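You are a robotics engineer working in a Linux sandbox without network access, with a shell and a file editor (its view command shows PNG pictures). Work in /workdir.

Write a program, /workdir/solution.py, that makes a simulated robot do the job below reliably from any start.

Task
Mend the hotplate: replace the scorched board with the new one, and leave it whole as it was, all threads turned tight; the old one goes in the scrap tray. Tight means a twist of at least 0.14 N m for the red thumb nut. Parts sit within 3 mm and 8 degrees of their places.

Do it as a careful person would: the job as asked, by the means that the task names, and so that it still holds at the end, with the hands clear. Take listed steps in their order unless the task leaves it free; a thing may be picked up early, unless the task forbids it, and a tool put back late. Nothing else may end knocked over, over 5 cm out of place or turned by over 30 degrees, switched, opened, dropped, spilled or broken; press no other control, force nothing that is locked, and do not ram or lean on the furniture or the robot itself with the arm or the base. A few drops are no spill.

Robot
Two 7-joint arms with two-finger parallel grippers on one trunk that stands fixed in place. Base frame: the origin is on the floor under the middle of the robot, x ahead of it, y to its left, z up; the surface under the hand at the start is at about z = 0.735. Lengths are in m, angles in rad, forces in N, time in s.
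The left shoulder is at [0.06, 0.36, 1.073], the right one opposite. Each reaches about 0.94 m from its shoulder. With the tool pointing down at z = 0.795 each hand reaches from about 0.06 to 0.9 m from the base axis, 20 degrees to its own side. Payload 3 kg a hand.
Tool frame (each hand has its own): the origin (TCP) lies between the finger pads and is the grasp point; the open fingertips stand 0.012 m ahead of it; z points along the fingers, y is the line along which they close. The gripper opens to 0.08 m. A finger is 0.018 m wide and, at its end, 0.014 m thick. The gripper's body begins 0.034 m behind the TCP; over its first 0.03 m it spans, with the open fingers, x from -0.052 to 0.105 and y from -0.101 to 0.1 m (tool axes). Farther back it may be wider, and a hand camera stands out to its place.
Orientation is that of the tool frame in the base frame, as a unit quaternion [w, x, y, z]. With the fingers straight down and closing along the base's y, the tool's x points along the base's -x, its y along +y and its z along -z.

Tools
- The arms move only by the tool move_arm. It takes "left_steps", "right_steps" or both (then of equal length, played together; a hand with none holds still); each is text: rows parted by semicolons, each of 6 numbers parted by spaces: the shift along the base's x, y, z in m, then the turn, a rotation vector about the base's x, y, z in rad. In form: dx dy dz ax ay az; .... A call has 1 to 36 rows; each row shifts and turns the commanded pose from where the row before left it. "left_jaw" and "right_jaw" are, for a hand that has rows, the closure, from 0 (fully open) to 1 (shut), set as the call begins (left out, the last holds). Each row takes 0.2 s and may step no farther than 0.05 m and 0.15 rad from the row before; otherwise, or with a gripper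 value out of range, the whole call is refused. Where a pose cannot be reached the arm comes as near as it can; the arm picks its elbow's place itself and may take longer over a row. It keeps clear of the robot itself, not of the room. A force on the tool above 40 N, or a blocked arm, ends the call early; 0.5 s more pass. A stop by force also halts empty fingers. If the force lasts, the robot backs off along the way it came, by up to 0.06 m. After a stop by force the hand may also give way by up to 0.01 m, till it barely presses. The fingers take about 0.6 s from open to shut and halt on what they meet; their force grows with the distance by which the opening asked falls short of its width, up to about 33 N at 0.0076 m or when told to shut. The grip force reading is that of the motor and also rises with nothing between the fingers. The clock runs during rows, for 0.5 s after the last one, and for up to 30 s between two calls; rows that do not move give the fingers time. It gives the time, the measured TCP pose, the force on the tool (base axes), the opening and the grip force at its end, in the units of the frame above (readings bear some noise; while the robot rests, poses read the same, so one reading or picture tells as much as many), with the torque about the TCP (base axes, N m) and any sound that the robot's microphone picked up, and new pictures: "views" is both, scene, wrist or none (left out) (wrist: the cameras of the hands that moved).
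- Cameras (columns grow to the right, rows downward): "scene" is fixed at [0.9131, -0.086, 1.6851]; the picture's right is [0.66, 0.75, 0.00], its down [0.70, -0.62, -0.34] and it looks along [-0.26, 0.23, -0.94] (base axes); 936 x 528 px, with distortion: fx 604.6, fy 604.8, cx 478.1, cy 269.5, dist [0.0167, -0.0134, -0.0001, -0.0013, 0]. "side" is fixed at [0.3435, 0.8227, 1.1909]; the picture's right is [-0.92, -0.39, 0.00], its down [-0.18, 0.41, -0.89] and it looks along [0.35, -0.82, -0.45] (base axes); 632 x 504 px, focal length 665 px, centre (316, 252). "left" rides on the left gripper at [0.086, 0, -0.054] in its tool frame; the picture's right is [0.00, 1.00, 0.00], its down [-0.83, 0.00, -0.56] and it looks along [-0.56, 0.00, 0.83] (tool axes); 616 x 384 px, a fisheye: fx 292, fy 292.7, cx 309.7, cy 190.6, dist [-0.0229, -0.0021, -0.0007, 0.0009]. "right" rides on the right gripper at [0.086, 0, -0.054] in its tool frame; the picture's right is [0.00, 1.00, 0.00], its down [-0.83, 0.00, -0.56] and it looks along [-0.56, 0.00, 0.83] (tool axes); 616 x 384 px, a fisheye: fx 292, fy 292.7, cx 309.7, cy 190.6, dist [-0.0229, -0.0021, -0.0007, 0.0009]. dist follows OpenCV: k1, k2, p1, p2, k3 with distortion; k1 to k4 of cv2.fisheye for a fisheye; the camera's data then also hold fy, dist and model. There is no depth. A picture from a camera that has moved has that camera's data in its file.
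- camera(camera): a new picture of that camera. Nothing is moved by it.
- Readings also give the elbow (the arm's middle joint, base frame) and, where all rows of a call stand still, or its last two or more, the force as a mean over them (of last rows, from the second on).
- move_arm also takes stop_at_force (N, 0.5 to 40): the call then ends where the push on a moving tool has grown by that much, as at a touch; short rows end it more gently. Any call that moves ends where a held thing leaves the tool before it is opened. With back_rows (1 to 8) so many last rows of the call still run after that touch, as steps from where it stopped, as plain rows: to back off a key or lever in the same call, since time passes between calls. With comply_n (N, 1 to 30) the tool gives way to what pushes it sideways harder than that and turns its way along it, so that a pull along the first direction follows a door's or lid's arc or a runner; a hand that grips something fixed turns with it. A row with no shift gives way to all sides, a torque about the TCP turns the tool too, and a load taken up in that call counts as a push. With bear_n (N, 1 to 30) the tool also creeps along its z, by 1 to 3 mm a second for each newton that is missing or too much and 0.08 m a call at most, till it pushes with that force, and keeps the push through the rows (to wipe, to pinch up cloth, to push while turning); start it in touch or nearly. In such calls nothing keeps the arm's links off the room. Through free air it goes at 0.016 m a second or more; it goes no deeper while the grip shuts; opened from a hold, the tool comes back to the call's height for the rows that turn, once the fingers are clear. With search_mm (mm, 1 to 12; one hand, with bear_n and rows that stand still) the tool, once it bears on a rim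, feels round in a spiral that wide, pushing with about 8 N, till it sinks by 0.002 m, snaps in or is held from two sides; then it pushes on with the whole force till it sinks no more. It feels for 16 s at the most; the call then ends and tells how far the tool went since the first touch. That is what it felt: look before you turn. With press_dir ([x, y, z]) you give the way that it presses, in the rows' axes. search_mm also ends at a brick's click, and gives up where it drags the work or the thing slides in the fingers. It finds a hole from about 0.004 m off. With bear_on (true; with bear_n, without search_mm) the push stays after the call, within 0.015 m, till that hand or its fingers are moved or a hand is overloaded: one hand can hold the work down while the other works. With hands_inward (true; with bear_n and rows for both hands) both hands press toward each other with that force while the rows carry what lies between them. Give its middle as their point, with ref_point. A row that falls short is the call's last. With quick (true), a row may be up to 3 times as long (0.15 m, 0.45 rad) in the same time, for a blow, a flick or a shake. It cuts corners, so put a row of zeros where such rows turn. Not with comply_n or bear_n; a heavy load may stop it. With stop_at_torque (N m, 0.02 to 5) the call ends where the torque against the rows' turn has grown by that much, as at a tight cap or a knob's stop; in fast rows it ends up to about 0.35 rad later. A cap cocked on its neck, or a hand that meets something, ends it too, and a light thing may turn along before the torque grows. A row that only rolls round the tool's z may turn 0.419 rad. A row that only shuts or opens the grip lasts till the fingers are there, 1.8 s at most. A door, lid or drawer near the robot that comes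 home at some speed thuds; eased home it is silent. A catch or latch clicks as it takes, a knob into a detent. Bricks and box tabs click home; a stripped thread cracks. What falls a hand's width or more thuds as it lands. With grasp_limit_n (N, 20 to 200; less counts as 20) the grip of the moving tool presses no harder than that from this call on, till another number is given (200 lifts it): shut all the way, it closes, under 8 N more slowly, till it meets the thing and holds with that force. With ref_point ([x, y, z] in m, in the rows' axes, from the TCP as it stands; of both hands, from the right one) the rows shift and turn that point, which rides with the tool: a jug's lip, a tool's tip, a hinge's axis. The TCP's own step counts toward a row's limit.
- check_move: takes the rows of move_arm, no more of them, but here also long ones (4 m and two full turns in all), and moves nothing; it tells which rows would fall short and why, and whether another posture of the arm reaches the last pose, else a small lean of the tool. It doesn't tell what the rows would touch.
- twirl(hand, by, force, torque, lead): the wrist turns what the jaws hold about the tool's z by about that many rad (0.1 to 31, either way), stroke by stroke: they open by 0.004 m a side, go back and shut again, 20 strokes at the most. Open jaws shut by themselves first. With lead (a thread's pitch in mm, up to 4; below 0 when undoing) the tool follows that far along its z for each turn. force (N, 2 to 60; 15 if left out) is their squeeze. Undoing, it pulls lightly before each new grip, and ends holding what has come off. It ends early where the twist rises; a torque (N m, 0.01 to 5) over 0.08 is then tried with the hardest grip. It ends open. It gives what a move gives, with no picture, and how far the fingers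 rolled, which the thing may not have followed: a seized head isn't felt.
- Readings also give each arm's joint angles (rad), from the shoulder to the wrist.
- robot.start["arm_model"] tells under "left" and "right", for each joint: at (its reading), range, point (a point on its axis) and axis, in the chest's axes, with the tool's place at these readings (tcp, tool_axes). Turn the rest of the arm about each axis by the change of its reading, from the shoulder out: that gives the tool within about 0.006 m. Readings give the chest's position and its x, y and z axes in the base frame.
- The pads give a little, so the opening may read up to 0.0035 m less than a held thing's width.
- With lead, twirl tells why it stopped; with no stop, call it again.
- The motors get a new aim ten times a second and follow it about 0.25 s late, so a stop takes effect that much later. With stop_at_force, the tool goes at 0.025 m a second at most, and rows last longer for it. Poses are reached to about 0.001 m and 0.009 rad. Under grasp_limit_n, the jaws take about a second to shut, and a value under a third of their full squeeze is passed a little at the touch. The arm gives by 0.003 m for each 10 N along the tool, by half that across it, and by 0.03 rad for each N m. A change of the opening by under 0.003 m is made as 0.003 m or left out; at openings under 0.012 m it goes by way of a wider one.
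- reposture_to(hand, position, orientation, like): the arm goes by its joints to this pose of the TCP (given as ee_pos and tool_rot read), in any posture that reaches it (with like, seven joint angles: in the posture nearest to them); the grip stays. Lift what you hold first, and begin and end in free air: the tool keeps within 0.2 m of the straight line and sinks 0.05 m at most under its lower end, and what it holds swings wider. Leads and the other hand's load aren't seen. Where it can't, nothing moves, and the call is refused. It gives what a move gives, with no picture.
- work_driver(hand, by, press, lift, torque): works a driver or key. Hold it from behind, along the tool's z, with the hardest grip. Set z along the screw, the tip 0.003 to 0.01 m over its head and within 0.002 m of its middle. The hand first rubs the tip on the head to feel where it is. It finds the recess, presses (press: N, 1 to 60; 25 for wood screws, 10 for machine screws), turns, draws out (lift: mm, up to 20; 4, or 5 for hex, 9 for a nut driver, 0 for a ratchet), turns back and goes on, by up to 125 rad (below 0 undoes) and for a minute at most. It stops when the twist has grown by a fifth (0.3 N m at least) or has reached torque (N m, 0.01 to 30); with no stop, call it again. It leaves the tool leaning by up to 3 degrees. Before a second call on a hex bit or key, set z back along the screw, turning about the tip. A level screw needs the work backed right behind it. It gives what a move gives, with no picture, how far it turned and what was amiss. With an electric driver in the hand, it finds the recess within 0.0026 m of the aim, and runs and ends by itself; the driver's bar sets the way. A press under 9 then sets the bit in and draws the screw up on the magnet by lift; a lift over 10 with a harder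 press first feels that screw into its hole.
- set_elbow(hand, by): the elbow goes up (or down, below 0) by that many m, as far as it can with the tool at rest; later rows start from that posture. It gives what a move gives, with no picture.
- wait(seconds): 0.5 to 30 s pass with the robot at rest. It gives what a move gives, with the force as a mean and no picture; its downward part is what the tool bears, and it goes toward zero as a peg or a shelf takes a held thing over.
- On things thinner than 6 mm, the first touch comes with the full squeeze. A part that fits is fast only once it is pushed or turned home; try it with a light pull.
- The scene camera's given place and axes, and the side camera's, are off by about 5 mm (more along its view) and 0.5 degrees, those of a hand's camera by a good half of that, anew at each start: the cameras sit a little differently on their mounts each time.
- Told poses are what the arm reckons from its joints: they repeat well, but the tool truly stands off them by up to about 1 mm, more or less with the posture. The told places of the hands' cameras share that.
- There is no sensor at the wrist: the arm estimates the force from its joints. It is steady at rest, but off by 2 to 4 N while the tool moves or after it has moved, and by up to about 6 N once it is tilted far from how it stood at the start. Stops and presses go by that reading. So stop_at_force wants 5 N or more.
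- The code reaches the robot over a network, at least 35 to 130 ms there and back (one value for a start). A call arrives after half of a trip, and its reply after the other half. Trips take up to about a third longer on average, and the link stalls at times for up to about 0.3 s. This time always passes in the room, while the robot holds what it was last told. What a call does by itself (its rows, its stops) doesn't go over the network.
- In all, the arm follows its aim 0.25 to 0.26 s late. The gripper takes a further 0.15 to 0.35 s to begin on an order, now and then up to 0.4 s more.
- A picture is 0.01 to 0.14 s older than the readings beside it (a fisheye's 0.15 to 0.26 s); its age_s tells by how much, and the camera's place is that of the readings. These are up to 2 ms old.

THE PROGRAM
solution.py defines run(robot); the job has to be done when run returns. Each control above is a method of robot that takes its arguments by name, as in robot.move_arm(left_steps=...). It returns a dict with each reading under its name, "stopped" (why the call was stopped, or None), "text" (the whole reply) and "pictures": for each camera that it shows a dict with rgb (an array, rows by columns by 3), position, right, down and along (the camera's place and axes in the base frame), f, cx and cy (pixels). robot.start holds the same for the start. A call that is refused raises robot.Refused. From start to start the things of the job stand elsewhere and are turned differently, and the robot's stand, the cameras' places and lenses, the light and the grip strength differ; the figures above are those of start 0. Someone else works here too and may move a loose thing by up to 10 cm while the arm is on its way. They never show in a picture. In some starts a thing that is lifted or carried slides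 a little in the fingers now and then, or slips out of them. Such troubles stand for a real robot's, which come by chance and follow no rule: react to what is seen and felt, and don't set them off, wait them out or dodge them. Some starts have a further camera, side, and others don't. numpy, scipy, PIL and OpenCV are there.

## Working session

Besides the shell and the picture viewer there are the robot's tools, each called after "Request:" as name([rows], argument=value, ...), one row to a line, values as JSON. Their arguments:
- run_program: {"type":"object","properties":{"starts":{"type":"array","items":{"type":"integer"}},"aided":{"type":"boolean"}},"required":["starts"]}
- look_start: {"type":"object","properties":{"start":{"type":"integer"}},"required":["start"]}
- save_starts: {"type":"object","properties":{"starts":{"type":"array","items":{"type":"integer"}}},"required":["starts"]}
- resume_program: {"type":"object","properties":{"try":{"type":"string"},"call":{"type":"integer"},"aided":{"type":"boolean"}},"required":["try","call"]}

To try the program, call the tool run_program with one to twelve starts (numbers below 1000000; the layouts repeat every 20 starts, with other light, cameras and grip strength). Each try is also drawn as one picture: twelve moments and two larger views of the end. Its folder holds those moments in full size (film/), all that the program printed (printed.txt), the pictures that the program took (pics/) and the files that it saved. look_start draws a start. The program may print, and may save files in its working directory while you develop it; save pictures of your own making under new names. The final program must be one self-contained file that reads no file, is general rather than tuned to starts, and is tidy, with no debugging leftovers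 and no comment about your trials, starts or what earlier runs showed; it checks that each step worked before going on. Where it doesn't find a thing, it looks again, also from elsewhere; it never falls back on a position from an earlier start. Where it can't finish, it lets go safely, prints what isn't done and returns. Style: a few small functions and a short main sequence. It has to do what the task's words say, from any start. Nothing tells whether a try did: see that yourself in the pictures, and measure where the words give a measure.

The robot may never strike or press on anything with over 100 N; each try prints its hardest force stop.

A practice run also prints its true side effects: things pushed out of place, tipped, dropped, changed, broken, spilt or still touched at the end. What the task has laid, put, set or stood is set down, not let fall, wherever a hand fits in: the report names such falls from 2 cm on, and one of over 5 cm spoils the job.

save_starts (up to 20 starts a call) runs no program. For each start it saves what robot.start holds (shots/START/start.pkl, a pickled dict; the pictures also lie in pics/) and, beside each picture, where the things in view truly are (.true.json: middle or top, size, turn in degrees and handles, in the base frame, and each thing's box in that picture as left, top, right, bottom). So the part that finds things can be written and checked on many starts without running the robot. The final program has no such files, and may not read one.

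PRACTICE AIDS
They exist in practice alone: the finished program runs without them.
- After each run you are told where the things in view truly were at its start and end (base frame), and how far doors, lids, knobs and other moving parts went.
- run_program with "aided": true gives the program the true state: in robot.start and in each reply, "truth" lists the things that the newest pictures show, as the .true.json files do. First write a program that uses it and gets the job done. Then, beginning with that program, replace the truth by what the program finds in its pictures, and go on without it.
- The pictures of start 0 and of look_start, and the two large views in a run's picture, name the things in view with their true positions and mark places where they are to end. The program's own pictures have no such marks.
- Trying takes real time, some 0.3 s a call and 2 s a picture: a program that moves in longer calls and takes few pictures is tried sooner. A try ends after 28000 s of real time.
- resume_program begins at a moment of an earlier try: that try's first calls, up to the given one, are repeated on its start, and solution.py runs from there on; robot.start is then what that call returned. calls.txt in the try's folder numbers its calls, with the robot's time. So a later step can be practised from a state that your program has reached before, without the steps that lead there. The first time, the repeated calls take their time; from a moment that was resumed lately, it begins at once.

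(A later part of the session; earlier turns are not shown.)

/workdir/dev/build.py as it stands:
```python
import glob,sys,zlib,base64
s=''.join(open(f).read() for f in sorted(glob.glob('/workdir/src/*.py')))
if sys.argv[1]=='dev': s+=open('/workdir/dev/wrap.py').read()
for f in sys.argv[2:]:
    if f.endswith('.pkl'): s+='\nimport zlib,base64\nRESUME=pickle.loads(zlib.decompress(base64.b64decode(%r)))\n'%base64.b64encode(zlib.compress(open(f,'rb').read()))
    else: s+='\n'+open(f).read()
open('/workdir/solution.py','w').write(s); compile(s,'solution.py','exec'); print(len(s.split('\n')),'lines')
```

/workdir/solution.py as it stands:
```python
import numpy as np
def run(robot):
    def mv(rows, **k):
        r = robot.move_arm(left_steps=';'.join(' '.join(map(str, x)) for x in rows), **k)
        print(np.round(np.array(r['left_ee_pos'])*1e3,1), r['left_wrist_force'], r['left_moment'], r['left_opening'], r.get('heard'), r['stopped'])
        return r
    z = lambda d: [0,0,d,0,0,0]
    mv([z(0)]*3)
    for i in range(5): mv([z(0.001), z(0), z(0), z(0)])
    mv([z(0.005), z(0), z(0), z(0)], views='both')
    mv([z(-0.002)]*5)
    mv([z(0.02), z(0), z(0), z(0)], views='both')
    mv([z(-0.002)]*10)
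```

Request:
resume_program(try="016_start34", call=138, aided=true)

```text
start 34: the program ran to its end; ended at 211 s after 10 calls; force stops 0; side effects: ic sensor is still touched; picture: runs/017_start34/film.png
truly, at the start (base frame, m): hotplate middle [0.746, 0.247, 0.766], turned -93.0 degrees; new board middle [0.709, 0.483, 0.745], turned 58.0 degrees; air duct middle [0.693, 0.24, 0.756], turned -93.0 degrees; heating coil middle [0.747, 0.266, 0.78], turned -93.0 degrees; heat sensor middle [0.748, 0.277, 0.796], turned -93.0 degrees; red thumb nut middle [0.743, 0.195, 0.784], turned -93.0 degrees; red thumb nut middle [0.821, 0.314, 0.784], turned -93.0 degrees; red thumb nut middle [0.679, 0.322, 0.784], turned -93.0 degrees; scorched board middle [0.696, 0.22, 0.753], turned -93.0 degrees; scrap top [0.719, -0.045, 0.739], turned -61.0 degrees; scrap tray middle [0.719, -0.045, 0.746], turned -61.0 degrees; timer knob middle [0.665, -0.326, 0.747], turned -90.0 degrees
truly, at the end (base frame, m): hotplate middle [0.746, 0.247, 0.766], turned -93.0 degrees; new board middle [0.709, 0.483, 0.745], turned 58.0 degrees; air duct middle [0.694, 0.24, 0.756], turned -93.0 degrees; heating coil middle [0.747, 0.266, 0.78], turned -93.0 degrees; heat sensor middle [0.748, 0.277, 0.796], turned -93.0 degrees; red thumb nut middle [0.743, 0.195, 0.784], turned -93.0 degrees; red thumb nut middle [0.821, 0.314, 0.784], turned -93.0 degrees; red thumb nut middle [0.679, 0.322, 0.784], turned -93.0 degrees; scorched board middle [0.696, 0.22, 0.753], turned -93.0 degrees; scrap top [0.719, -0.045, 0.739], turned -61.0 degrees; red clip lead middle [1.017, 0.228, 0.75]; black clip lead middle [1.019, 0.242, 0.752]; soldering gun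 plug middle [0.868, 0.025, 0.773], turned -99.0 degrees; power strip switch middle [0.9, 0.02, 0.765], turned to 12.0 degrees (shut -12.0, open 12.0); red multimeter probe middle [1.02, 0.165, 0.739], turned 70.0 degrees; soldering gun cord middle [0.929, 0.029, 0.758]
truly, parts that move: power strip switch turns from -12 (shut) to 12 (open) degrees: 12 at the start, 12 to 12 on the way, 12 at the end; long nose pliers handle turns from 0 (shut) to 32 (open) degrees: 0 at the start, 0 to 0 on the way, 0 at the end
[747.6 276.6 803.4] [0.9, -0.4, -0.2] [0.24, -0.11, 0.06] 0.0227 None None
[747.5 276.6 803.4] [0.8, -0.3, -0.2] [0.24, -0.13, 0.07] 0.0227 None None
[747.6 276.6 803.4] [0.0, -0.7, -3.1] [0.25, -0.12, 0.07] 0.0227 None None
[747.6 276.6 803.4] [-0.2, -0.9, -6.1] [0.23, -0.14, 0.07] 0.0227 None None
[747.5 276.6 803.6] [-0.7, -0.7, -8.6] [0.24, -0.13, 0.05] 0.0227 None None
[747.3 276.6 804.8] [-0.7, -0.7, -8.4] [0.22, -0.18, 0.07] 0.0227 None None
[747.  276.6 812.2] [-0.9, -1.0, -9.2] [0.25, -0.11, -0.07] 0.0227 None None
[746.9 276.6 803.6] [0.2, -0.3, -6.0] [0.22, -0.06, 0.15] 0.0227 None None
[747.4 276.5 822.4] [0.5, 0.3, -7.9] [0.11, 0.1, -0.04] 0.0227 None None
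[747.8 276.7 803.7] [-0.5, 1.3, -5.9] [0.06, 0.01, 0.06] 0.0227 None None
```

```bash
cd /workdir; python3 dev/build.py dev
```

```text
823 lines
```

Request:
run_program(starts=[41,42,43,44,45,46,52,53,56,57,58,59], aided=true)

```text
start 41: the program ran to its end; ended at 1802 s after 631 calls; force stops 0; side effects: none; picture: runs/018_start41/film.png
truly, at the start (base frame, m): hotplate middle [0.597, 0.086, 0.766], turned -96.0 degrees; new board middle [0.603, 0.334, 0.745], turned -106.0 degrees; air duct middle [0.544, 0.081, 0.756], turned -96.0 degrees; heating coil middle [0.599, 0.105, 0.78], turned -96.0 degrees; heat sensor middle [0.6, 0.116, 0.796], turned -96.0 degrees; red thumb nut middle [0.592, 0.034, 0.784], turned -96.0 degrees; red thumb nut middle [0.675, 0.15, 0.784], turned -96.0 degrees; red thumb nut middle [0.533, 0.164, 0.784], turned -96.0 degrees; scorched board middle [0.546, 0.061, 0.753], turned -96.0 degrees; scrap top [0.597, -0.194, 0.739], turned -107.0 degrees; scrap tray middle [0.597, -0.194, 0.746], turned -107.0 degrees; timer knob middle [0.565, -0.426, 0.747], turned -90.0 degrees; soldering gun plug middle [0.768, -0.075, 0.773], turned -99.0 degrees; white gear middle [0.645, -0.425, 0.745], turned -90.0 degrees; contact block middle [0.532, -0.495, 0.753], turned -90.0 degrees; power strip switch middle [0.799, -0.08, 0.765], turned to 12.0 degrees (shut -12.0, open 12.0)
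truly, at the end (base frame, m): hotplate middle [0.579, 0.096, 0.766], turned -95.0 degrees; new board middle [0.529, 0.07, 0.753], turned -95.0 degrees; air duct middle [0.526, 0.09, 0.756], turned -95.0 degrees; heating coil middle [0.581, 0.115, 0.78], turned -96.0 degrees; heat sensor middle [0.582, 0.126, 0.796], turned -92.0 degrees; red thumb nut middle [0.574, 0.045, 0.784], turned 86.0 degrees; red thumb nut middle [0.657, 0.161, 0.784], turned 112.0 degrees; red thumb nut middle [0.515, 0.174, 0.784], turned 114.0 degrees; scorched board middle [0.596, -0.195, 0.749], turned -106.0 degrees; scrap top [0.597, -0.194, 0.739], turned -107.0 degrees; contact block middle [0.532, -0.495, 0.753], turned -90.0 degrees; timer knob middle [0.565, -0.426, 0.747], turned -90.0 degrees; switch cam middle [0.54, -0.558, 0.742], turned -90.0 degrees; blue gear middle [0.6, -0.488, 0.745], turned -90.0 degrees; black box capacitor middle [0.535, 0.62, 0.751], turned -90.0 degrees; yellow gear middle [0.608, -0.558, 0.745], turned -90.0 degrees
truly, parts that move: power strip switch turns from -12 (shut) to 12 (open) degrees: 12 at the start, 12 to 12 on the way, 12 at the end

start 42: the program ran to its end; ended at 1796 s after 630 calls; force stops 0; side effects: none; picture: runs/018_start42/film.png
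truly, at the start (base frame, m): hotplate middle [0.675, 0.167, 0.766], turned -87.0 degrees; new board middle [0.65, 0.421, 0.745], turned -1.0 degrees; air duct middle [0.623, 0.155, 0.756], turned -87.0 degrees; heating coil middle [0.674, 0.186, 0.78], turned -87.0 degrees; heat sensor middle [0.673, 0.197, 0.796], turned -87.0 degrees; red thumb nut middle [0.677, 0.115, 0.784], turned -87.0 degrees; red thumb nut middle [0.742, 0.241, 0.784], turned -87.0 degrees; red thumb nut middle [0.601, 0.235, 0.784], turned -87.0 degrees; scorched board middle [0.628, 0.135, 0.753], turned -87.0 degrees; scrap top [0.684, -0.074, 0.739], turned -108.0 degrees; scrap tray middle [0.684, -0.074, 0.746], turned -108.0 degrees; soldering gun plug middle [0.818, -0.025, 0.773], turned -99.0 degrees; black box capacitor middle [0.585, 0.67, 0.751], turned -90.0 degrees; timer knob middle [0.615, -0.376, 0.747], turned -90.0 degrees; power strip switch middle [0.85, -0.03, 0.765], turned to 12.0 degrees (shut -12.0, open 12.0)
truly, at the end (base frame, m): hotplate middle [0.666, 0.171, 0.766], turned -86.0 degrees; new board middle [0.621, 0.137, 0.753], turned -86.0 degrees; air duct middle [0.616, 0.157, 0.756], turned -86.0 degrees; heating coil middle [0.665, 0.189, 0.78], turned -86.0 degrees; heat sensor middle [0.664, 0.201, 0.796], turned -85.0 degrees; red thumb nut middle [0.67, 0.119, 0.784], turned 74.0 degrees; red thumb nut middle [0.732, 0.246, 0.784], turned 101.0 degrees; red thumb nut middle [0.591, 0.237, 0.784], turned 114.0 degrees; scorched board middle [0.684, -0.074, 0.749], turned -108.0 degrees; scrap top [0.684, -0.075, 0.739], turned -108.0 degrees; contact block middle [0.582, -0.445, 0.753], turned -90.0 degrees; switch cam middle [0.59, -0.508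, 0.742], turned -90.0 degrees; timer knob middle [0.615, -0.376, 0.747], turned -90.0 degrees; blue gear middle [0.65, -0.438, 0.745], turned -90.0 degrees; yellow gear middle [0.658, -0.508, 0.745], turned -90.0 degrees; black box capacitor middle [0.585, 0.67, 0.751], turned -90.0 degrees
truly, parts that move: power strip switch turns from -12 (shut) to 12 (open) degrees: 12 at the start, 12 to 12 on the way, 12 at the end; red clip jaw turns from 0 (shut) to 28 (open) degrees: -0 at the start, -0 to -0 on the way, -0 at the end

start 43: the program ran to its end; ended at 1912 s after 684 calls; force stops 0; side effects: none; picture: runs/018_start43/film.png
truly, at the start (base frame, m): hotplate middle [0.655, 0.046, 0.766], turned -82.0 degrees; new board middle [0.634, 0.245, 0.745], turned -163.0 degrees; air duct middle [0.605, 0.028, 0.756], turned -82.0 degrees; heating coil middle [0.652, 0.064, 0.78], turned -82.0 degrees; heat sensor middle [0.65, 0.075, 0.796], turned -82.0 degrees; red thumb nut middle [0.662, -0.006, 0.784], turned -82.0 degrees; red thumb nut middle [0.715, 0.126, 0.784], turned -82.0 degrees; red thumb nut middle [0.574, 0.105, 0.784], turned -82.0 degrees; scorched board middle [0.612, 0.009, 0.753], turned -82.0 degrees; scrap top [0.618, -0.226, 0.739], turned -105.0 degrees; scrap tray middle [0.618, -0.226, 0.746], turned -105.0 degrees; timer knob middle [0.615, -0.476, 0.747], turned -90.0 degrees; soldering gun plug middle [0.818, -0.124, 0.773], turned -99.0 degrees; white gear middle [0.695, -0.475, 0.745], turned -90.0 degrees; contact block middle [0.582, -0.545, 0.753], turned -90.0 degrees; power strip switch middle [0.85, -0.13, 0.765], turned to 12.0 degrees (shut -12.0, open 12.0)
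truly, at the end (base frame, m): hotplate middle [0.643, 0.05, 0.766], turned -80.0 degrees; new board middle [0.601, 0.012, 0.753], turned -80.0 degrees; air duct middle [0.594, 0.032, 0.756], turned -80.0 degrees; heating coil middle [0.641, 0.069, 0.78], turned -80.0 degrees; heat sensor middle [0.638, 0.08, 0.796], turned -78.0 degrees; red thumb nut middle [0.652, -0.001, 0.784], turned -146.0 degrees; red thumb nut middle [0.701, 0.132, 0.784], turned -138.0 degrees; red thumb nut middle [0.561, 0.108, 0.784], turned 89.0 degrees; scorched board middle [0.619, -0.226, 0.749], turned 75.0 degrees; scrap top [0.618, -0.226, 0.739], turned -105.0 degrees; contact block middle [0.582, -0.545, 0.753], turned -90.0 degrees; timer knob middle [0.615, -0.476, 0.747], turned -90.0 degrees; black box capacitor middle [0.585, 0.57, 0.751], turned -90.0 degrees; switch cam middle [0.59, -0.608, 0.742], turned -90.0 degrees; blue gear middle [0.65, -0.538, 0.745], turned -90.0 degrees; fuse carrier middle [0.65, 0.6, 0.747], turned -90.0 degrees
truly, parts that move: power strip switch turns from -12 (shut) to 12 (open) degrees: 12 at the start, 12 to 12 on the way, 12 at the end; long nose pliers handle turns from 0 (shut) to 32 (open) degrees: 0 at the start, 0 to 0 on the way, 0 at the end

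start 44: the program ran to its end; ended at 1885 s after 690 calls; force stops 0; side effects: none; picture: runs/018_start44/film.png
truly, at the start (base frame, m): hotplate middle [0.585, 0.212, 0.766], turned -88.0 degrees; new board middle [0.519, 0.451, 0.745], turned 115.0 degrees; air duct middle [0.534, 0.2, 0.756], turned -88.0 degrees; heating coil middle [0.585, 0.23, 0.78], turned -88.0 degrees; heat sensor middle [0.584, 0.242, 0.796], turned -88.0 degrees; red thumb nut middle [0.587, 0.16, 0.784], turned -88.0 degrees; red thumb nut middle [0.654, 0.285, 0.784], turned -88.0 degrees; red thumb nut middle [0.512, 0.281, 0.784], turned -88.0 degrees; scorched board middle [0.538, 0.18, 0.753], turned -88.0 degrees; scrap top [0.535, -0.062, 0.739], turned -58.0 degrees; scrap tray middle [0.535, -0.062, 0.746], turned -58.0 degrees; black box capacitor middle [0.485, 0.72, 0.751], turned -90.0 degrees; fuse carrier middle [0.55, 0.75, 0.747], turned -90.0 degrees; soldering gun plug middle [0.718, 0.026, 0.773], turned -99.0 degrees; small transformer middle [0.615, 0.745, 0.751], turned -90.0 degrees; timer knob middle [0.515, -0.326, 0.747], turned -90.0 degrees
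truly, at the end (base frame, m): hotplate middle [0.571, 0.22, 0.766], turned -88.0 degrees; new board middle [0.524, 0.188, 0.753], turned -87.0 degrees; air duct middle [0.52, 0.208, 0.756], turned -87.0 degrees; heating coil middle [0.57, 0.239, 0.78], turned -87.0 degrees; heat sensor middle [0.569, 0.25, 0.796], turned -85.0 degrees; red thumb nut middle [0.573, 0.168, 0.784], turned 118.0 degrees; red thumb nut middle [0.639, 0.294, 0.784], turned 142.0 degrees; red thumb nut middle [0.497, 0.288, 0.784], turned 135.0 degrees; scorched board middle [0.535, -0.062, 0.749], turned -57.0 degrees; scrap top [0.535, -0.062, 0.739], turned -58.0 degrees; contact block middle [0.482, -0.395, 0.753], turned -90.0 degrees; switch cam middle [0.49, -0.458, 0.742], turned -90.0 degrees; yellow gear middle [0.558, -0.458, 0.745], turned -90.0 degrees; timer knob middle [0.515, -0.326, 0.747], turned -90.0 degrees; blue gear middle [0.55, -0.388, 0.745], turned -90.0 degrees; spring barrel middle [0.63, -0.458, 0.746], turned -90.0 degrees
truly, parts that move: power strip switch turns from -12 (shut) to 12 (open) degrees: 12 at the start, 12 to 12 on the way, 12 at the end

start 45: the program ran to its end; ended at 1800 s after 631 calls; force stops 0; side effects: none; picture: runs/018_start45/film.png
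truly, at the start (base frame, m): hotplate middle [0.674, 0.166, 0.766], turned -87.0 degrees; new board middle [0.646, 0.372, 0.745], turned -179.0 degrees; air duct middle [0.623, 0.153, 0.756], turned -87.0 degrees; heating coil middle [0.673, 0.185, 0.78], turned -87.0 degrees; heat sensor middle [0.673, 0.196, 0.796], turned -87.0 degrees; red thumb nut middle [0.678, 0.114, 0.784], turned -87.0 degrees; red thumb nut middle [0.741, 0.241, 0.784], turned -87.0 degrees; red thumb nut middle [0.599, 0.233, 0.784], turned -87.0 degrees; scorched board middle [0.628, 0.133, 0.753], turned -87.0 degrees; scrap top [0.619, -0.131, 0.739], turned -93.0 degrees; scrap tray middle [0.619, -0.131, 0.746], turned -93.0 degrees; soldering gun plug middle [0.768, -0.075, 0.773], turned -99.0 degrees; power strip switch middle [0.799, -0.08, 0.765], turned to 12.0 degrees (shut -12.0, open 12.0); timer knob middle [0.565, -0.426, 0.747], turned -90.0 degrees; soldering gun cord middle [0.829, -0.071, 0.758]; white gear middle [0.645, -0.425, 0.745], turned -90.0 degrees
truly, at the end (base frame, m): hotplate middle [0.661, 0.169, 0.766], turned -85.0 degrees; new board middle [0.616, 0.136, 0.753], turned -86.0 degrees; air duct middle [0.609, 0.155, 0.756], turned -86.0 degrees; heating coil middle [0.659, 0.188, 0.78], turned -85.0 degrees; heat sensor middle [0.659, 0.199, 0.796], turned -83.0 degrees; red thumb nut middle [0.665, 0.117, 0.784], turned 61.0 degrees; red thumb nut middle [0.726, 0.245, 0.784], turned 102.0 degrees; red thumb nut middle [0.585, 0.234, 0.784], turned 126.0 degrees; scorched board middle [0.619, -0.132, 0.749], turned -92.0 degrees; scrap top [0.619, -0.131, 0.739], turned -93.0 degrees; contact block middle [0.532, -0.495, 0.753], turned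 -90.0 degrees; timer knob middle [0.565, -0.426, 0.747], turned -90.0 degrees; switch cam middle [0.54, -0.558, 0.742], turned -90.0 degrees; blue gear middle [0.6, -0.488, 0.745], turned -90.0 degrees; black box capacitor middle [0.535, 0.62, 0.751], turned -90.0 degrees; yellow gear middle [0.608, -0.558, 0.745], turned -90.0 degrees
truly, parts that move: power strip switch turns from -12 (shut) to 12 (open) degrees: 12 at the start, 12 to 12 on the way, 12 at the end; red clip jaw turns from 0 (shut) to 28 (open) degrees: -0 at the start, -0 to -0 on the way, -0 at the end; long nose pliers handle turns from 0 (shut) to 32 (open) degrees: 0 at the start, 0 to 0 on the way, 0 at the end

start 46: the program ran to its end; ended at 1811 s after 651 calls; force stops 0; side effects: none; picture: runs/018_start46/film.png
truly, at the start (base frame, m): hotplate middle [0.636, 0.13, 0.766], turned -89.0 degrees; new board middle [0.59, 0.438, 0.745], turned 42.0 degrees; air duct middle [0.584, 0.119, 0.756], turned -89.0 degrees; heating coil middle [0.636, 0.148, 0.78], turned -89.0 degrees; heat sensor middle [0.635, 0.16, 0.796], turned -89.0 degrees; red thumb nut middle [0.637, 0.078, 0.784], turned -89.0 degrees; red thumb nut middle [0.705, 0.202, 0.784], turned -89.0 degrees; red thumb nut middle [0.563, 0.199, 0.784], turned -89.0 degrees; scorched board middle [0.589, 0.099, 0.753], turned -89.0 degrees; scrap top [0.688, -0.162, 0.739], turned -78.0 degrees; scrap tray middle [0.688, -0.162, 0.746], turned -78.0 degrees; timer knob middle [0.615, -0.376, 0.747], turned -90.0 degrees; white gear middle [0.695, -0.375, 0.745], turned -90.0 degrees; soldering gun plug middle [0.818, -0.024, 0.773], turned -99.0 degrees; contact block middle [0.582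, -0.445, 0.753], turned -90.0 degrees; power strip switch middle [0.85, -0.03, 0.765], turned to 12.0 degrees (shut -12.0, open 12.0)
truly, at the end (base frame, m): hotplate middle [0.622, 0.137, 0.766], turned -89.0 degrees; new board middle [0.575, 0.106, 0.753], turned -89.0 degrees; air duct middle [0.57, 0.125, 0.756], turned -89.0 degrees; heating coil middle [0.622, 0.156, 0.78], turned -89.0 degrees; heat sensor middle [0.622, 0.167, 0.796], turned -86.0 degrees; red thumb nut middle [0.623, 0.085, 0.784], turned 81.0 degrees; red thumb nut middle [0.692, 0.209, 0.784], turned 99.0 degrees; red thumb nut middle [0.55, 0.206, 0.784], turned 117.0 degrees; scorched board middle [0.688, -0.161, 0.749], turned -78.0 degrees; scrap top [0.688, -0.161, 0.739], turned -78.0 degrees; contact block middle [0.582, -0.445, 0.753], turned -90.0 degrees; switch cam middle [0.59, -0.508, 0.742], turned -90.0 degrees; timer knob middle [0.615, -0.376, 0.747], turned -90.0 degrees; blue gear middle [0.65, -0.438, 0.745], turned -90.0 degrees; yellow gear middle [0.658, -0.508, 0.745], turned -90.0 degrees; black box capacitor middle [0.585, 0.67, 0.751], turned -90.0 degrees
truly, parts that move: power strip switch turns from -12 (shut) to 12 (open) degrees: 12 at the start, 12 to 12 on the way, 12 at the end

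start 52: the program ran to its end; ended at 1243 s after 528 calls; force stops 0; side effects: none; picture: runs/018_start52/film.png
truly, at the start (base frame, m): hotplate middle [0.597, 0.019, 0.766], turned -95.0 degrees; new board middle [0.631, 0.254, 0.745], turned 18.0 degrees; air duct middle [0.544, 0.013, 0.756], turned -95.0 degrees; heating coil middle [0.598, 0.037, 0.78], turned -95.0 degrees; heat sensor middle [0.599, 0.049, 0.796], turned -95.0 degrees; red thumb nut middle [0.592, -0.033, 0.784], turned -95.0 degrees; red thumb nut middle [0.673, 0.084, 0.784], turned -95.0 degrees; red thumb nut middle [0.531, 0.095, 0.784], turned -95.0 degrees; scorched board middle [0.546, -0.007, 0.753], turned -95.0 degrees; scrap top [0.636, -0.3, 0.739], turned -80.0 degrees; scrap tray middle [0.636, -0.3, 0.746], turned -80.0 degrees; timer knob middle [0.565, -0.526, 0.747], turned -90.0 degrees; soldering gun plug middle [0.768, -0.175, 0.773], turned -99.0 degrees; white gear middle [0.645, -0.525, 0.745], turned -90.0 degrees; power strip switch middle [0.799, -0.18, 0.765], turned to 12.0 degrees (shut -12.0, open 12.0); contact block middle [0.532, -0.595, 0.753], turned -90.0 degrees
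truly, at the end (base frame, m): hotplate middle [0.601, 0.024, 0.766], turned -95.0 degrees; new board middle [0.552, -0.002, 0.753], turned -95.0 degrees; air duct middle [0.561, 0.073, 0.75], turned -74.0 degrees; heating coil middle [0.542, 0.337, 0.744], turned -117.0 degrees; heat sensor middle [0.69, 0.344, 0.741], turned -107.0 degrees; red thumb nut middle [0.501, 0.201, 0.741], turned -60.0 degrees; red thumb nut middle [0.67, 0.191, 0.741], turned 100.0 degrees; red thumb nut middle [0.698, 0.437, 0.741], turned 114.0 degrees; scorched board middle [0.635, -0.3, 0.749], turned -80.0 degrees; scrap top [0.636, -0.3, 0.739], turned -80.0 degrees; black box capacitor middle [0.535, 0.52, 0.751], turned -90.0 degrees; timer knob middle [0.565, -0.526, 0.747], turned -90.0 degrees; contact block middle [0.532, -0.595, 0.753], turned -90.0 degrees; round buzzer middle [0.535, 0.595, 0.745], turned -90.0 degrees; fuse carrier middle [0.6, 0.55, 0.747], turned -90.0 degrees; blue gear middle [0.6, -0.588, 0.745], turned -90.0 degrees
truly, parts that move: power strip switch turns from -12 (shut) to 12 (open) degrees: 12 at the start, 12 to 12 on the way, 12 at the end
Could not fit the air duct: the fingers missed the air duct. Not done: fit the air duct; fit the heating coil; fit the thumb nut 3; fit the thumb nut 2; fit the thumb nut 1; fit the heat sensor; leave the hotplate where it stood

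start 53: the program ran to its end; ended at 2025 s after 743 calls; force stops 0; side effects: none; picture: runs/018_start53/film.png
truly, at the start (base frame, m): hotplate middle [0.702, -0.016, 0.766], turned -95.0 degrees; new board middle [0.766, 0.256, 0.745], turned 59.0 degrees; air duct middle [0.649, -0.021, 0.756], turned -95.0 degrees; heating coil middle [0.703, 0.003, 0.78], turned -95.0 degrees; heat sensor middle [0.704, 0.014, 0.796], turned -95.0 degrees; red thumb nut middle [0.697, -0.068, 0.784], turned -95.0 degrees; red thumb nut middle [0.779, 0.049, 0.784], turned -95.0 degrees; red thumb nut middle [0.637, 0.061, 0.784], turned -95.0 degrees; scorched board middle [0.651, -0.041, 0.753], turned -95.0 degrees; scrap top [0.713, -0.296, 0.739], turned -121.0 degrees; scrap tray middle [0.713, -0.296, 0.746], turned -121.0 degrees; black box capacitor middle [0.635, 0.52, 0.751], turned -90.0 degrees
truly, at the end (base frame, m): hotplate middle [0.696, -0.009, 0.766], turned -94.0 degrees; new board middle [0.646, -0.035, 0.753], turned -94.0 degrees; air duct middle [0.643, -0.014, 0.756], turned -94.0 degrees; heating coil middle [0.698, 0.009, 0.78], turned -94.0 degrees; heat sensor middle [0.698, 0.021, 0.796], turned -71.0 degrees; red thumb nut middle [0.692, -0.061, 0.784], turned -135.0 degrees; red thumb nut middle [0.772, 0.056, 0.784], turned -134.0 degrees; red thumb nut middle [0.631, 0.067, 0.784], turned 87.0 degrees; scorched board middle [0.713, -0.297, 0.749], turned 59.0 degrees; scrap top [0.713, -0.296, 0.739], turned -121.0 degrees; black box capacitor middle [0.635, 0.52, 0.751], turned -90.0 degrees; contact block middle [0.632, -0.595, 0.753], turned -90.0 degrees; timer knob middle [0.665, -0.526, 0.747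], turned -90.0 degrees; round buzzer middle [0.635, 0.595, 0.745], turned -90.0 degrees; fuse carrier middle [0.7, 0.55, 0.747], turned -90.0 degrees; switch cam middle [0.64, -0.658, 0.742], turned -90.0 degrees
truly, parts that move: power strip switch turns from -12 (shut) to 12 (open) degrees: 12 at the start, 12 to 12 on the way, 12 at the end

start 56: the program ran to its end; ended at 1931 s after 706 calls; force stops 0; side effects: none; picture: runs/018_start56/film.png
truly, at the start (base frame, m): hotplate middle [0.763, 0.105, 0.766], turned -100.0 degrees; new board middle [0.742, 0.347, 0.745], turned 178.0 degrees; air duct middle [0.71, 0.104, 0.756], turned -100.0 degrees; heating coil middle [0.766, 0.123, 0.78], turned -100.0 degrees; heat sensor middle [0.768, 0.134, 0.796], turned -100.0 degrees; red thumb nut middle [0.754, 0.054, 0.784], turned -100.0 degrees; red thumb nut middle [0.845, 0.163, 0.784], turned -100.0 degrees; red thumb nut middle [0.705, 0.187, 0.784], turned -100.0 degrees; scorched board middle [0.71, 0.083, 0.753], turned -100.0 degrees; scrap top [0.759, -0.161, 0.739], turned -58.0 degrees; scrap tray middle [0.759, -0.161, 0.746], turned -58.0 degrees; timer knob middle [0.715, -0.426, 0.747], turned -90.0 degrees; soldering gun plug middle [0.918, -0.075, 0.773], turned -99.0 degrees; white gear middle [0.795, -0.425, 0.745], turned -90.0 degrees; power strip switch middle [0.949, -0.08, 0.765], turned to 12.0 degrees (shut -12.0, open 12.0); contact block middle [0.682, -0.495, 0.753], turned -90.0 degrees
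truly, at the end (base frame, m): hotplate middle [0.743, 0.113, 0.766], turned -97.0 degrees; new board middle [0.692, 0.088, 0.753], turned -97.0 degrees; air duct middle [0.69, 0.107, 0.756], turned -96.0 degrees; heating coil middle [0.745, 0.131, 0.78], turned -97.0 degrees; heat sensor middle [0.747, 0.142, 0.796], turned -96.0 degrees; red thumb nut middle [0.737, 0.061, 0.784], turned 78.0 degrees; red thumb nut middle [0.822, 0.175, 0.784], turned 72.0 degrees; red thumb nut middle [0.681, 0.191, 0.784], turned 105.0 degrees; scorched board middle [0.759, -0.162, 0.749], turned -57.0 degrees; scrap top [0.759, -0.161, 0.739], turned -58.0 degrees; contact block middle [0.682, -0.495, 0.753], turned -90.0 degrees; switch cam middle [0.69, -0.558, 0.742], turned -90.0 degrees; timer knob middle [0.715, -0.426, 0.747], turned -90.0 degrees; black box capacitor middle [0.685, 0.62, 0.751], turned -90.0 degrees; blue gear middle [0.75, -0.488, 0.745], turned -90.0 degrees
truly, parts that move: power strip switch turns from -12 (shut) to 12 (open) degrees: 12 at the start, 12 to 12 on the way, 12 at the end; red clip jaw turns from 0 (shut) to 28 (open) degrees: -0 at the start, -0 to -0 on the way, -0 at the end

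start 57: the program ran to its end; ended at 1859 s after 689 calls; force stops 0; side effects: none; picture: runs/018_start57/film.png
truly, at the start (base frame, m): hotplate middle [0.633, 0.112, 0.766], turned -92.0 degrees; new board middle [0.591, 0.349, 0.745], turned -82.0 degrees; air duct middle [0.581, 0.104, 0.756], turned -92.0 degrees; heating coil middle [0.633, 0.13, 0.78], turned -92.0 degrees; heat sensor middle [0.634, 0.142, 0.796], turned -92.0 degrees; red thumb nut middle [0.631, 0.06, 0.784], turned -92.0 degrees; red thumb nut middle [0.706, 0.181, 0.784], turned -92.0 degrees; red thumb nut middle [0.564, 0.185, 0.784], turned -92.0 degrees; scorched board middle [0.584, 0.083, 0.753], turned -92.0 degrees; scrap top [0.586, -0.169, 0.739], turned -118.0 degrees; scrap tray middle [0.586, -0.169, 0.746], turned -118.0 degrees; soldering gun plug middle [0.768, -0.075, 0.773], turned -99.0 degrees; timer knob middle [0.565, -0.426, 0.747], turned -90.0 degrees; white gear middle [0.645, -0.425, 0.745], turned -90.0 degrees; power strip switch middle [0.799, -0.08, 0.765], turned to 12.0 degrees (shut -12.0, open 12.0); soldering gun cord middle [0.829, -0.071, 0.758]
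truly, at the end (base frame, m): hotplate middle [0.624, 0.122, 0.766], turned -92.0 degrees; new board middle [0.574, 0.093, 0.753], turned -92.0 degrees; air duct middle [0.572, 0.112, 0.756], turned -92.0 degrees; heating coil middle [0.625, 0.14, 0.78], turned -93.0 degrees; heat sensor middle [0.625, 0.152, 0.796], turned -92.0 degrees; red thumb nut middle [0.621, 0.07, 0.784], turned 64.0 degrees; red thumb nut middle [0.697, 0.19, 0.784], turned 97.0 degrees; red thumb nut middle [0.556, 0.196, 0.784], turned 96.0 degrees; scorched board middle [0.586, -0.169, 0.749], turned -118.0 degrees; scrap top [0.586, -0.169, 0.739], turned -119.0 degrees; contact block middle [0.532, -0.495, 0.753], turned -90.0 degrees; timer knob middle [0.565, -0.426, 0.747], turned -90.0 degrees; switch cam middle [0.54, -0.558, 0.742], turned -90.0 degrees; blue gear middle [0.6, -0.488, 0.745], turned -90.0 degrees; black box capacitor middle [0.535, 0.62, 0.751], turned -90.0 degrees; yellow gear middle [0.608, -0.558, 0.745], turned -90.0 degrees
truly, parts that move: power strip switch turns from -12 (shut) to 12 (open) degrees: 12 at the start, 12 to 12 on the way, 12 at the end; red clip jaw turns from 0 (shut) to 28 (open) degrees: -0 at the start, -0 to -0 on the way, -0 at the end

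start 58: the program ran to its end; ended at 1985 s after 746 calls; force stops 0; side effects: none; picture: runs/018_start58/film.png
truly, at the start (base frame, m): hotplate middle [0.618, 0.026, 0.766], turned -93.0 degrees; new board middle [0.635, 0.33, 0.745], turned 143.0 degrees; air duct middle [0.566, 0.018, 0.756], turned -93.0 degrees; heating coil middle [0.619, 0.044, 0.78], turned -93.0 degrees; heat sensor middle [0.62, 0.056, 0.796], turned -93.0 degrees; red thumb nut middle [0.616, -0.026, 0.784], turned -93.0 degrees; red thumb nut middle [0.693, 0.093, 0.784], turned -93.0 degrees; red thumb nut middle [0.551, 0.1, 0.784], turned -93.0 degrees; scorched board middle [0.569, -0.002, 0.753], turned -93.0 degrees; scrap top [0.6, -0.241, 0.739], turned -100.0 degrees; scrap tray middle [0.6, -0.241, 0.746], turned -100.0 degrees; soldering gun plug middle [0.768, -0.125, 0.773], turned -99.0 degrees; power strip switch middle [0.799, -0.13, 0.765], turned to 12.0 degrees (shut -12.0, open 12.0); soldering gun cord middle [0.829, -0.121, 0.758]; timer knob middle [0.565, -0.476, 0.747], turned -90.0 degrees; power strip middle [0.847, -0.137, 0.748], turned -99.0 degrees
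truly, at the end (base frame, m): hotplate middle [0.619, 0.031, 0.766], turned -94.0 degrees; new board middle [0.569, 0.003, 0.753], turned -93.0 degrees; air duct middle [0.566, 0.024, 0.756], turned -93.0 degrees; heating coil middle [0.62, 0.049, 0.78], turned -93.0 degrees; heat sensor middle [0.621, 0.061, 0.796], turned -93.0 degrees; red thumb nut middle [0.616, -0.021, 0.784], turned -129.0 degrees; red thumb nut middle [0.694, 0.097, 0.784], turned 76.0 degrees; red thumb nut middle [0.552, 0.106, 0.784], turned 96.0 degrees; scorched board middle [0.601, -0.241, 0.749], turned 80.0 degrees; scrap top [0.6, -0.241, 0.739], turned -100.0 degrees; contact block middle [0.532, -0.545, 0.753], turned -90.0 degrees; timer knob middle [0.565, -0.476, 0.747], turned -90.0 degrees; black box capacitor middle [0.535, 0.57, 0.751], turned -90.0 degrees; switch cam middle [0.54, -0.608, 0.742], turned -90.0 degrees; blue gear middle [0.6, -0.538, 0.745], turned -90.0 degrees; round buzzer middle [0.535, 0.645, 0.745], turned -90.0 degrees
truly, parts that move: power strip switch turns from -12 (shut) to 12 (open) degrees: 12 at the start, 12 to 12 on the way, 12 at the end

start 59: the program ran to its end; ended at 1790 s after 634 calls; force stops 0; side effects: none; picture: runs/018_start59/film.png
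truly, at the start (base frame, m): hotplate middle [0.632, 0.183, 0.766], turned -88.0 degrees; new board middle [0.703, 0.443, 0.745], turned -44.0 degrees; air duct middle [0.58, 0.171, 0.756], turned -88.0 degrees; heating coil middle [0.631, 0.202, 0.78], turned -88.0 degrees; heat sensor middle [0.631, 0.213, 0.796], turned -88.0 degrees; red thumb nut middle [0.634, 0.131, 0.784], turned -88.0 degrees; red thumb nut middle [0.7, 0.257, 0.784], turned -88.0 degrees; red thumb nut middle [0.559, 0.252, 0.784], turned -88.0 degrees; scorched board middle [0.585, 0.152, 0.753], turned -88.0 degrees; scrap top [0.649, -0.072, 0.739], turned -111.0 degrees; scrap tray middle [0.649, -0.072, 0.746], turned -111.0 degrees; timer knob middle [0.615, -0.326, 0.747], turned -90.0 degrees; white gear middle [0.695, -0.325, 0.745], turned -90.0 degrees; soldering gun plug middle [0.818, 0.025, 0.773], turned -99.0 degrees; contact block middle [0.582, -0.395, 0.753], turned -90.0 degrees; blue gear middle [0.65, -0.388, 0.745], turned -90.0 degrees
truly, at the end (base frame, m): hotplate middle [0.621, 0.188, 0.766], turned -89.0 degrees; new board middle [0.574, 0.157, 0.753], turned -89.0 degrees; air duct middle [0.57, 0.177, 0.756], turned -88.0 degrees; heating coil middle [0.621, 0.206, 0.78], turned -89.0 degrees; heat sensor middle [0.62, 0.218, 0.796], turned -84.0 degrees; red thumb nut middle [0.622, 0.136, 0.784], turned 116.0 degrees; red thumb nut middle [0.691, 0.261, 0.784], turned 114.0 degrees; red thumb nut middle [0.549, 0.258, 0.784], turned 115.0 degrees; scorched board middle [0.649, -0.072, 0.749], turned -110.0 degrees; scrap top [0.649, -0.072, 0.739], turned -111.0 degrees; contact block middle [0.582, -0.395, 0.753], turned -90.0 degrees; switch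 cam middle [0.59, -0.458, 0.742], turned -90.0 degrees; timer knob middle [0.615, -0.326, 0.747], turned -90.0 degrees; blue gear middle [0.65, -0.388, 0.745], turned -90.0 degrees; yellow gear middle [0.658, -0.458, 0.745], turned -90.0 degrees; white gear middle [0.695, -0.325, 0.745], turned -90.0 degrees
truly, parts that move: power strip switch turns from -12 (shut) to 12 (open) degrees: 12 at the start, 12 to 12 on the way, 12 at the end
```

```bash
cd /workdir; for s in 41 42 43 44 45 46 52 53 56 57 58 59; do echo "== $s: $(grep -E 'lower' runs/018_start$s/log.txt | awk '{printf "%s ", $3}')"; grep -E "TROUBLE|REFUSED|r0.12|r0.24|mount" runs/018_start$s/log.txt; done
```

```text
== 41: -0.8 -0.4 -0.2 -0.3 5.7 -0.2 -0.2 0.1 0.1 0.4 4.5 4.4 4.5 1.5 
    mount [ 1.99  0.69  6.49 -0.86 -2.05  2.45] 305 0.239
== 42: -0.5 0.1 -1.1 -0.6 0.2 0.0 0.2 0.2 0.0 0.0 4.7 5.0 4.6 1.6 
    mount [ 0.25  3.72 -2.97 -4.47 -3.87  2.07] 371 0.245
== 43: -0.3 -1.3 -1.9 0.3 -0.1 3.2 0.3 0.3 0.0 -0.1 4.5 in 4.2 4.6 1.5 
    mount [ 3.01 -0.7   1.49 -3.3  -7.72  3.58] 367 0.211
    mount [-0.5   0.    1.41 -3.89  3.29 -0.33] 132 1.499
  !! TROUBLE in lower: the thumb nut 2 slipped out of the fingers
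    v539,542,545 red thumb nut r0.12 s0.78 (726.2 306.7 735.8 -94.5) d(7.0 50.3 0.8 0.0) err(-0.8 -0.3 0.8 0.0)
== 44: -0.3 -0.3 -0.2 0.0 -0.3 0.2 0.2 -0.1 3.2 3.4 3.2 3.4 3.3 3.3 3.3 3.3 3.4 3.4 3.4 2.9 0.2 -0.0 4.9 4.7 4.4 1.3 
    mount [-1.88  0.81  3.14 -2.58 -2.89  1.38] 390 0.231
  !! TROUBLE in put_in: the air duct does not go into its place
== 45: -0.4 -0.4 -0.2 -0.2 0.1 -0.5 -0.1 0.2 0.1 0.1 4.3 4.4 4.4 1.5 
    mount [-0.54 -0.35  1.64 -5.15 -8.5   0.79] 341 0.218
== 46: -0.4 -0.3 0.0 0.0 -0.1 0.0 -0.1 0.0 0.0 0.2 4.5 4.6 4.4 1.8 
    mount [ 2.66  2.07  1.52 -5.01 -3.43  3.35] 356 0.233
    mount [-0.88 -1.83 -0.98 -6.66 -0.71 -7.53] 247 0.321
== 52: -0.1 -1.5 -0.1 -0.4 0.2 0.1 0.0 8.4 1.0 3.1 3.1 3.0 3.0 3.1 3.1 3.2 3.2 3.2 3.2 3.3 2.9 in 
    mount [-1.79  1.26  0.99  1.73 -1.28 -3.78] 333 0.23
    mount [-1.14 -1.34 -2.64  1.12  1.97 -4.36] 250 0.291
  !! TROUBLE in put_in: the air duct does not go into its place
    v465,468,471 air duct r0.12 s0.72 (633.7 430.9 733.6 -49.8) d(-18.4 23.8 -1.4 -0.2) err(-0.3 0.9 -1.4 0.2)
  !! TROUBLE in take_hold: the fingers missed the air duct
  !! TROUBLE in lower: the air duct slipped out of the fingers
    v514,517,520 air duct r0.12 s0.85 (561.0 74.0 738.1 -73.5) d(10.6 52.4 3.1 21.5) err(-0.0 1.0 -0.9 0.5)
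  !! TROUBLE in take_hold: the fingers missed the air duct
== 53: -0.4 -1.4 -1.0 -0.8 0.2 -0.4 in 5.0 1.7 0.0 0.1 4.6 4.7 4.3 1.8 
    mount [ 0.23  1.23  1.74 -4.29  3.44 -1.95] 323 0.294
    mount [-1.05  4.53  5.16  1.75  0.62 -0.61] 231 0.388
  !! TROUBLE in lower: the scorched board slipped out of the fingers
    mount [-1.    4.6   4.95  2.16  0.32  0.33] 224 0.424
    v369,372,375 board r0.12 s0.56 (649.0 -54.7 751.7 -77.7) d(-18.6 59.2 16.7 -32.5) err(1.1 0.6 9.7 0.3) tilt10
    v693,696,699 heat sensor r0.12 s0.73 (668.5 195.6 734.2 -59.8) d(60.5 17.2 -0.8 0.0) err(0.5 -0.4 -0.8 0.0)
  !! TROUBLE in take_hold: the fingers missed the heat sensor
== 56: -0.6 -0.2 -0.8 -0.3 0.1 -0.2 0.0 0.1 0.1 0.0 4.6 4.3 4.5 1.6 
    mount [-0.85  1.79  6.48 -7.24 10.4  -5.95] 375 0.272
    mount [ 1.65  2.89  3.78 -0.78  3.71 -1.01] 235 0.445
    v692,695,698 hotplate r0.12 s0.73 (746.4 140.6 736.1 -96.7) d(-21.6 7.7 1.1 -0.5) err(-0.2 -2.2 1.1 0.3)
== 57: -0.4 -0.1 -0.3 -0.7 0.0 0.0 0.1 -0.2 2.4 2.5 2.5 2.3 2.5 2.6 2.3 2.4 2.5 2.5 2.4 2.2 0.1 0.1 4.8 4.3 4.7 1.2 
    mount [0.69 1.6  0.52 3.71 1.13 3.01] 386 0.188
  !! TROUBLE in put_in: the air duct does not go into its place
== 58: -0.5 -0.7 -0.8 -0.9 0.1 3.9 -0.2 0.2 0.2 -0.0 7.5 8.3 7.3 8.2 4.5 4.2 4.6 5.3 6.4 1.6 
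    mount [ 2.57 -1.34 -0.99 -0.64 -1.25 -2.91] 374 0.263
    mount [-0.17 -2.43 -4.25 -3.38  5.8  -4.05] 200 0.515
  !! TROUBLE in scrap: the scorched board slipped out of the fingers
    mount [-0.38 -2.26 -4.47 -2.74  7.   -5.03] 201 0.632
    v515,518,521 red thumb nut r0.12 s0.75 (597.6 493.7 735.6 -76.1) d(69.5 47.2 0.6 0.0) err(1.6 0.7 0.6 0.0)
  !! TROUBLE in take_hold: the fingers missed the thumb nut 3
== 59: -0.6 0.1 -0.5 -0.3 0.0 -0.1 0.1 -0.2 0.2 0.0 4.2 7.3 4.5 5.0 1.3 
    mount [ 1.57 -0.06  4.49  1.04 -0.28  3.11] 310 0.236
```

```bash
cd /workdir; awk '/== put_in air duct/{p=1} p' runs/018_start52/log.txt | cut -c1-200
```

```text
== put_in air duct t1026 call 387 real 1784
    v390,393 hotplate r0.008 s0.75 (601.1 55.4 734.9 -94.5) d(0.3 -0.0 -0.1 0.1) err(0.5 0.5 -0.1 0.5)
    v396,399 air duct r0.008 s0.69 (652.4 405.9 734.8 -49.5) d(-0.3 -0.4 -0.2 -0.2) err(-0.6 0.9 -0.2 0.5)
     #401 move_ p[652.4 406.3 757.3] F[-0.7, 0.8, -0.4] op0.0364   
   held (0.3 -0.0 -22.3 0.0)
     #405 move_ p[545.8  20.5 789.1] F[-0.7, -0.7, -1.2] op0.0311   
     #406 move_ p[546.5  20.  770. ] F[-1.1, -1.5, -1.3] op0.0311   F@20
     #407 move_ p[546.5  19.7 770. ] F[-1.1, -1.9, -1.8] op0.0311   F@5
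   lower -> 3.1
     #409 move_ p[546.   21.2 770. ] F[-0.2, -1.6, -2.1] op0.0311   F@8
     #410 move_ p[546.2  21.5 770. ] F[-0.1, -1.7, -1.9] op0.0311   F@4
   lower -> 3.1
     #412 move_ p[546.1  18.7 769.9] F[0.3, -1.4, -1.7] op0.0311   F@8
     #413 move_ p[545.8  18.4 769.9] F[0.3, -1.5, -0.9] op0.0311   F@4
   lower -> 3.0
     #415 move_ p[547.6  20.1 769.9] F[-0.9, -1.1, -1.1] op0.0311   F@7
     #416 move_ p[547.6  20.1 769.9] F[-0.6, -1.3, -0.9] op0.0311   F@4
   lower -> 3.0
     #418 move_ p[545.   19.6 770. ] F[1.0, -1.8, -1.8] op0.0311   F@8
     #419 move_ p[545.1  20.1 770. ] F[1.1, -1.9, -1.3] op0.0311   F@4
   lower -> 3.1
     #421 move_ p[544.3  20.7 770. ] F[0.8, -1.1, -2.3] op0.0311   F@6
     #422 move_ p[544.6  20.7 770. ] F[0.6, -1.4, -3.0] op0.0311   F@5
   lower -> 3.1
     #424 move_ p[547.2  21.6 770.1] F[0.6, 0.1, -1.7] op0.0311   F@5
     #425 move_ p[547.3  21.5 770.1] F[0.5, 0.0, -1.5] op0.0311   F@4
   lower -> 3.2
     #427 move_ p[547.3  18.7 770.1] F[0.9, 0.9, -1.3] op0.0311   F@7
     #428 move_ p[547.3  18.7 770.1] F[0.7, 0.9, -1.4] op0.0311   F@4
   lower -> 3.2
     #430 move_ p[544.9  18.2 770.1] F[1.5, 0.2, -1.3] op0.0311   F@8
     #431 move_ p[545.   18.7 770.1] F[1.1, 0.9, -1.1] op0.0311   F@4
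   lower -> 3.2
     #433 move_ p[546.5  17.3 770.1] F[0.4, 0.3, -1.0] op0.0311   F@7
     #434 move_ p[546.4  17.2 770.1] F[0.1, 0.3, -0.9] op0.0311   F@4
   lower -> 3.2
     #436 move_ p[545.8  22.3 770.2] F[0.3, -1.3, -2.8] op0.0311   F@6
     #437 move_ p[546.3  22.1 770.2] F[0.7, -1.4, -2.8] op0.0311   F@4
   lower -> 3.3
  !! TROUBLE in put_in: the air duct does not go into its place
     #440 move_ p[650.6 406.4 779.4] F[-0.2, -0.4, -1.0] op0.0311   
     #441 move_ p[651.2 406.5 760.2] F[-0.2, 0.4, 0.1] op0.0311   F@20
     #442 move_ p[651.3 406.5 760.2] F[-0.5, 0.5, 0.2] op0.0311   F@4
   lower -> 2.9
== put_in air duct t1121 call 444 real 1946
    v448,451 hotplate r0.008 s0.76 (601.1 55.3 734.6 -94.5) d(-0.0 -0.1 -0.4 -0.1) err(0.5 1.4 -0.4 0.5)
    v454,457 air duct r0.008 s0.70 (652.1 407.1 734.8 -49.6) d(0.6 0.8 -0.2 0.2) err(0.1 1.1 -0.2 0.4)
     #459 move_ p[652.9 407.7 756.5] F[0.7, -1.3, -1.5] op0.036   
    v465,468,471 air duct r0.12 s0.72 (633.7 430.9 733.6 -49.8) d(-18.4 23.8 -1.4 -0.2) err(-0.3 0.9 -1.4 0.2)
    v474,477 air duct r0.008 s0.69 (633.5 431.4 735.1 -49.4) d(-0.2 0.5 0.1 0.4) err(-0.5 1.4 0.1 0.6)
  !! TROUBLE in take_hold: the fingers missed the air duct
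== put_in air duct t1167 call 477 real 2011
    v480,483 hotplate r0.008 s0.73 (601.2 55.6 734.5 -94.6) d(0.1 0.3 -0.5 -0.0) err(0.6 1.7 -0.5 0.4)
    v486,489 air duct r0.008 s0.68 (633.7 431.3 735.2 -49.4) d(0.2 -0.1 0.2 0.0) err(-0.3 1.3 0.2 0.6)
     #491 move_ p[633.9 430.9 756.7] F[-0.1, -0.8, 0.0] op0.0367   
   held (-0.4 0.0 -21.8 0.0)
     #494 move_ p[545.7  20.4 835.4] F[2.5, 1.5, -2.0] op0.0   stopped in row 11 (left hand): the held thing left the tool; the commanded pose is now the
  !! TROUBLE in lower: the air duct slipped out of the fingers
== put_in air duct t1195 call 494 real 2045
    v497,500 hotplate r0.008 s0.75 (601.2 55.6 734.7 -94.4) d(0.0 0.0 -0.3 0.2) err(0.6 1.7 -0.3 0.6)
    v503,506 air duct r0.008 s0.59 (550.4 21.6 741.3 -95.0) d(4.7 0.8 6.3 -0.2) err(-7.6 -51.4 2.3 -21.0)
     #508 move_ p[550.9  21.6 763.1] F[-0.4, -1.7, -2.3] op0.0364   
    v514,517,520 air duct r0.12 s0.85 (561.0 74.0 738.1 -73.5) d(10.6 52.4 3.1 21.5) err(-0.0 1.0 -0.9 0.5)
    v523,526 air duct r0.008 s0.82 (561.1 74.0 738.7 -73.4) d(0.1 0.0 3.7 0.1) err(0.1 1.0 -0.3 0.6)
  !! TROUBLE in take_hold: the fingers missed the air duct
end 1243.2 real 2102.164297580719
```

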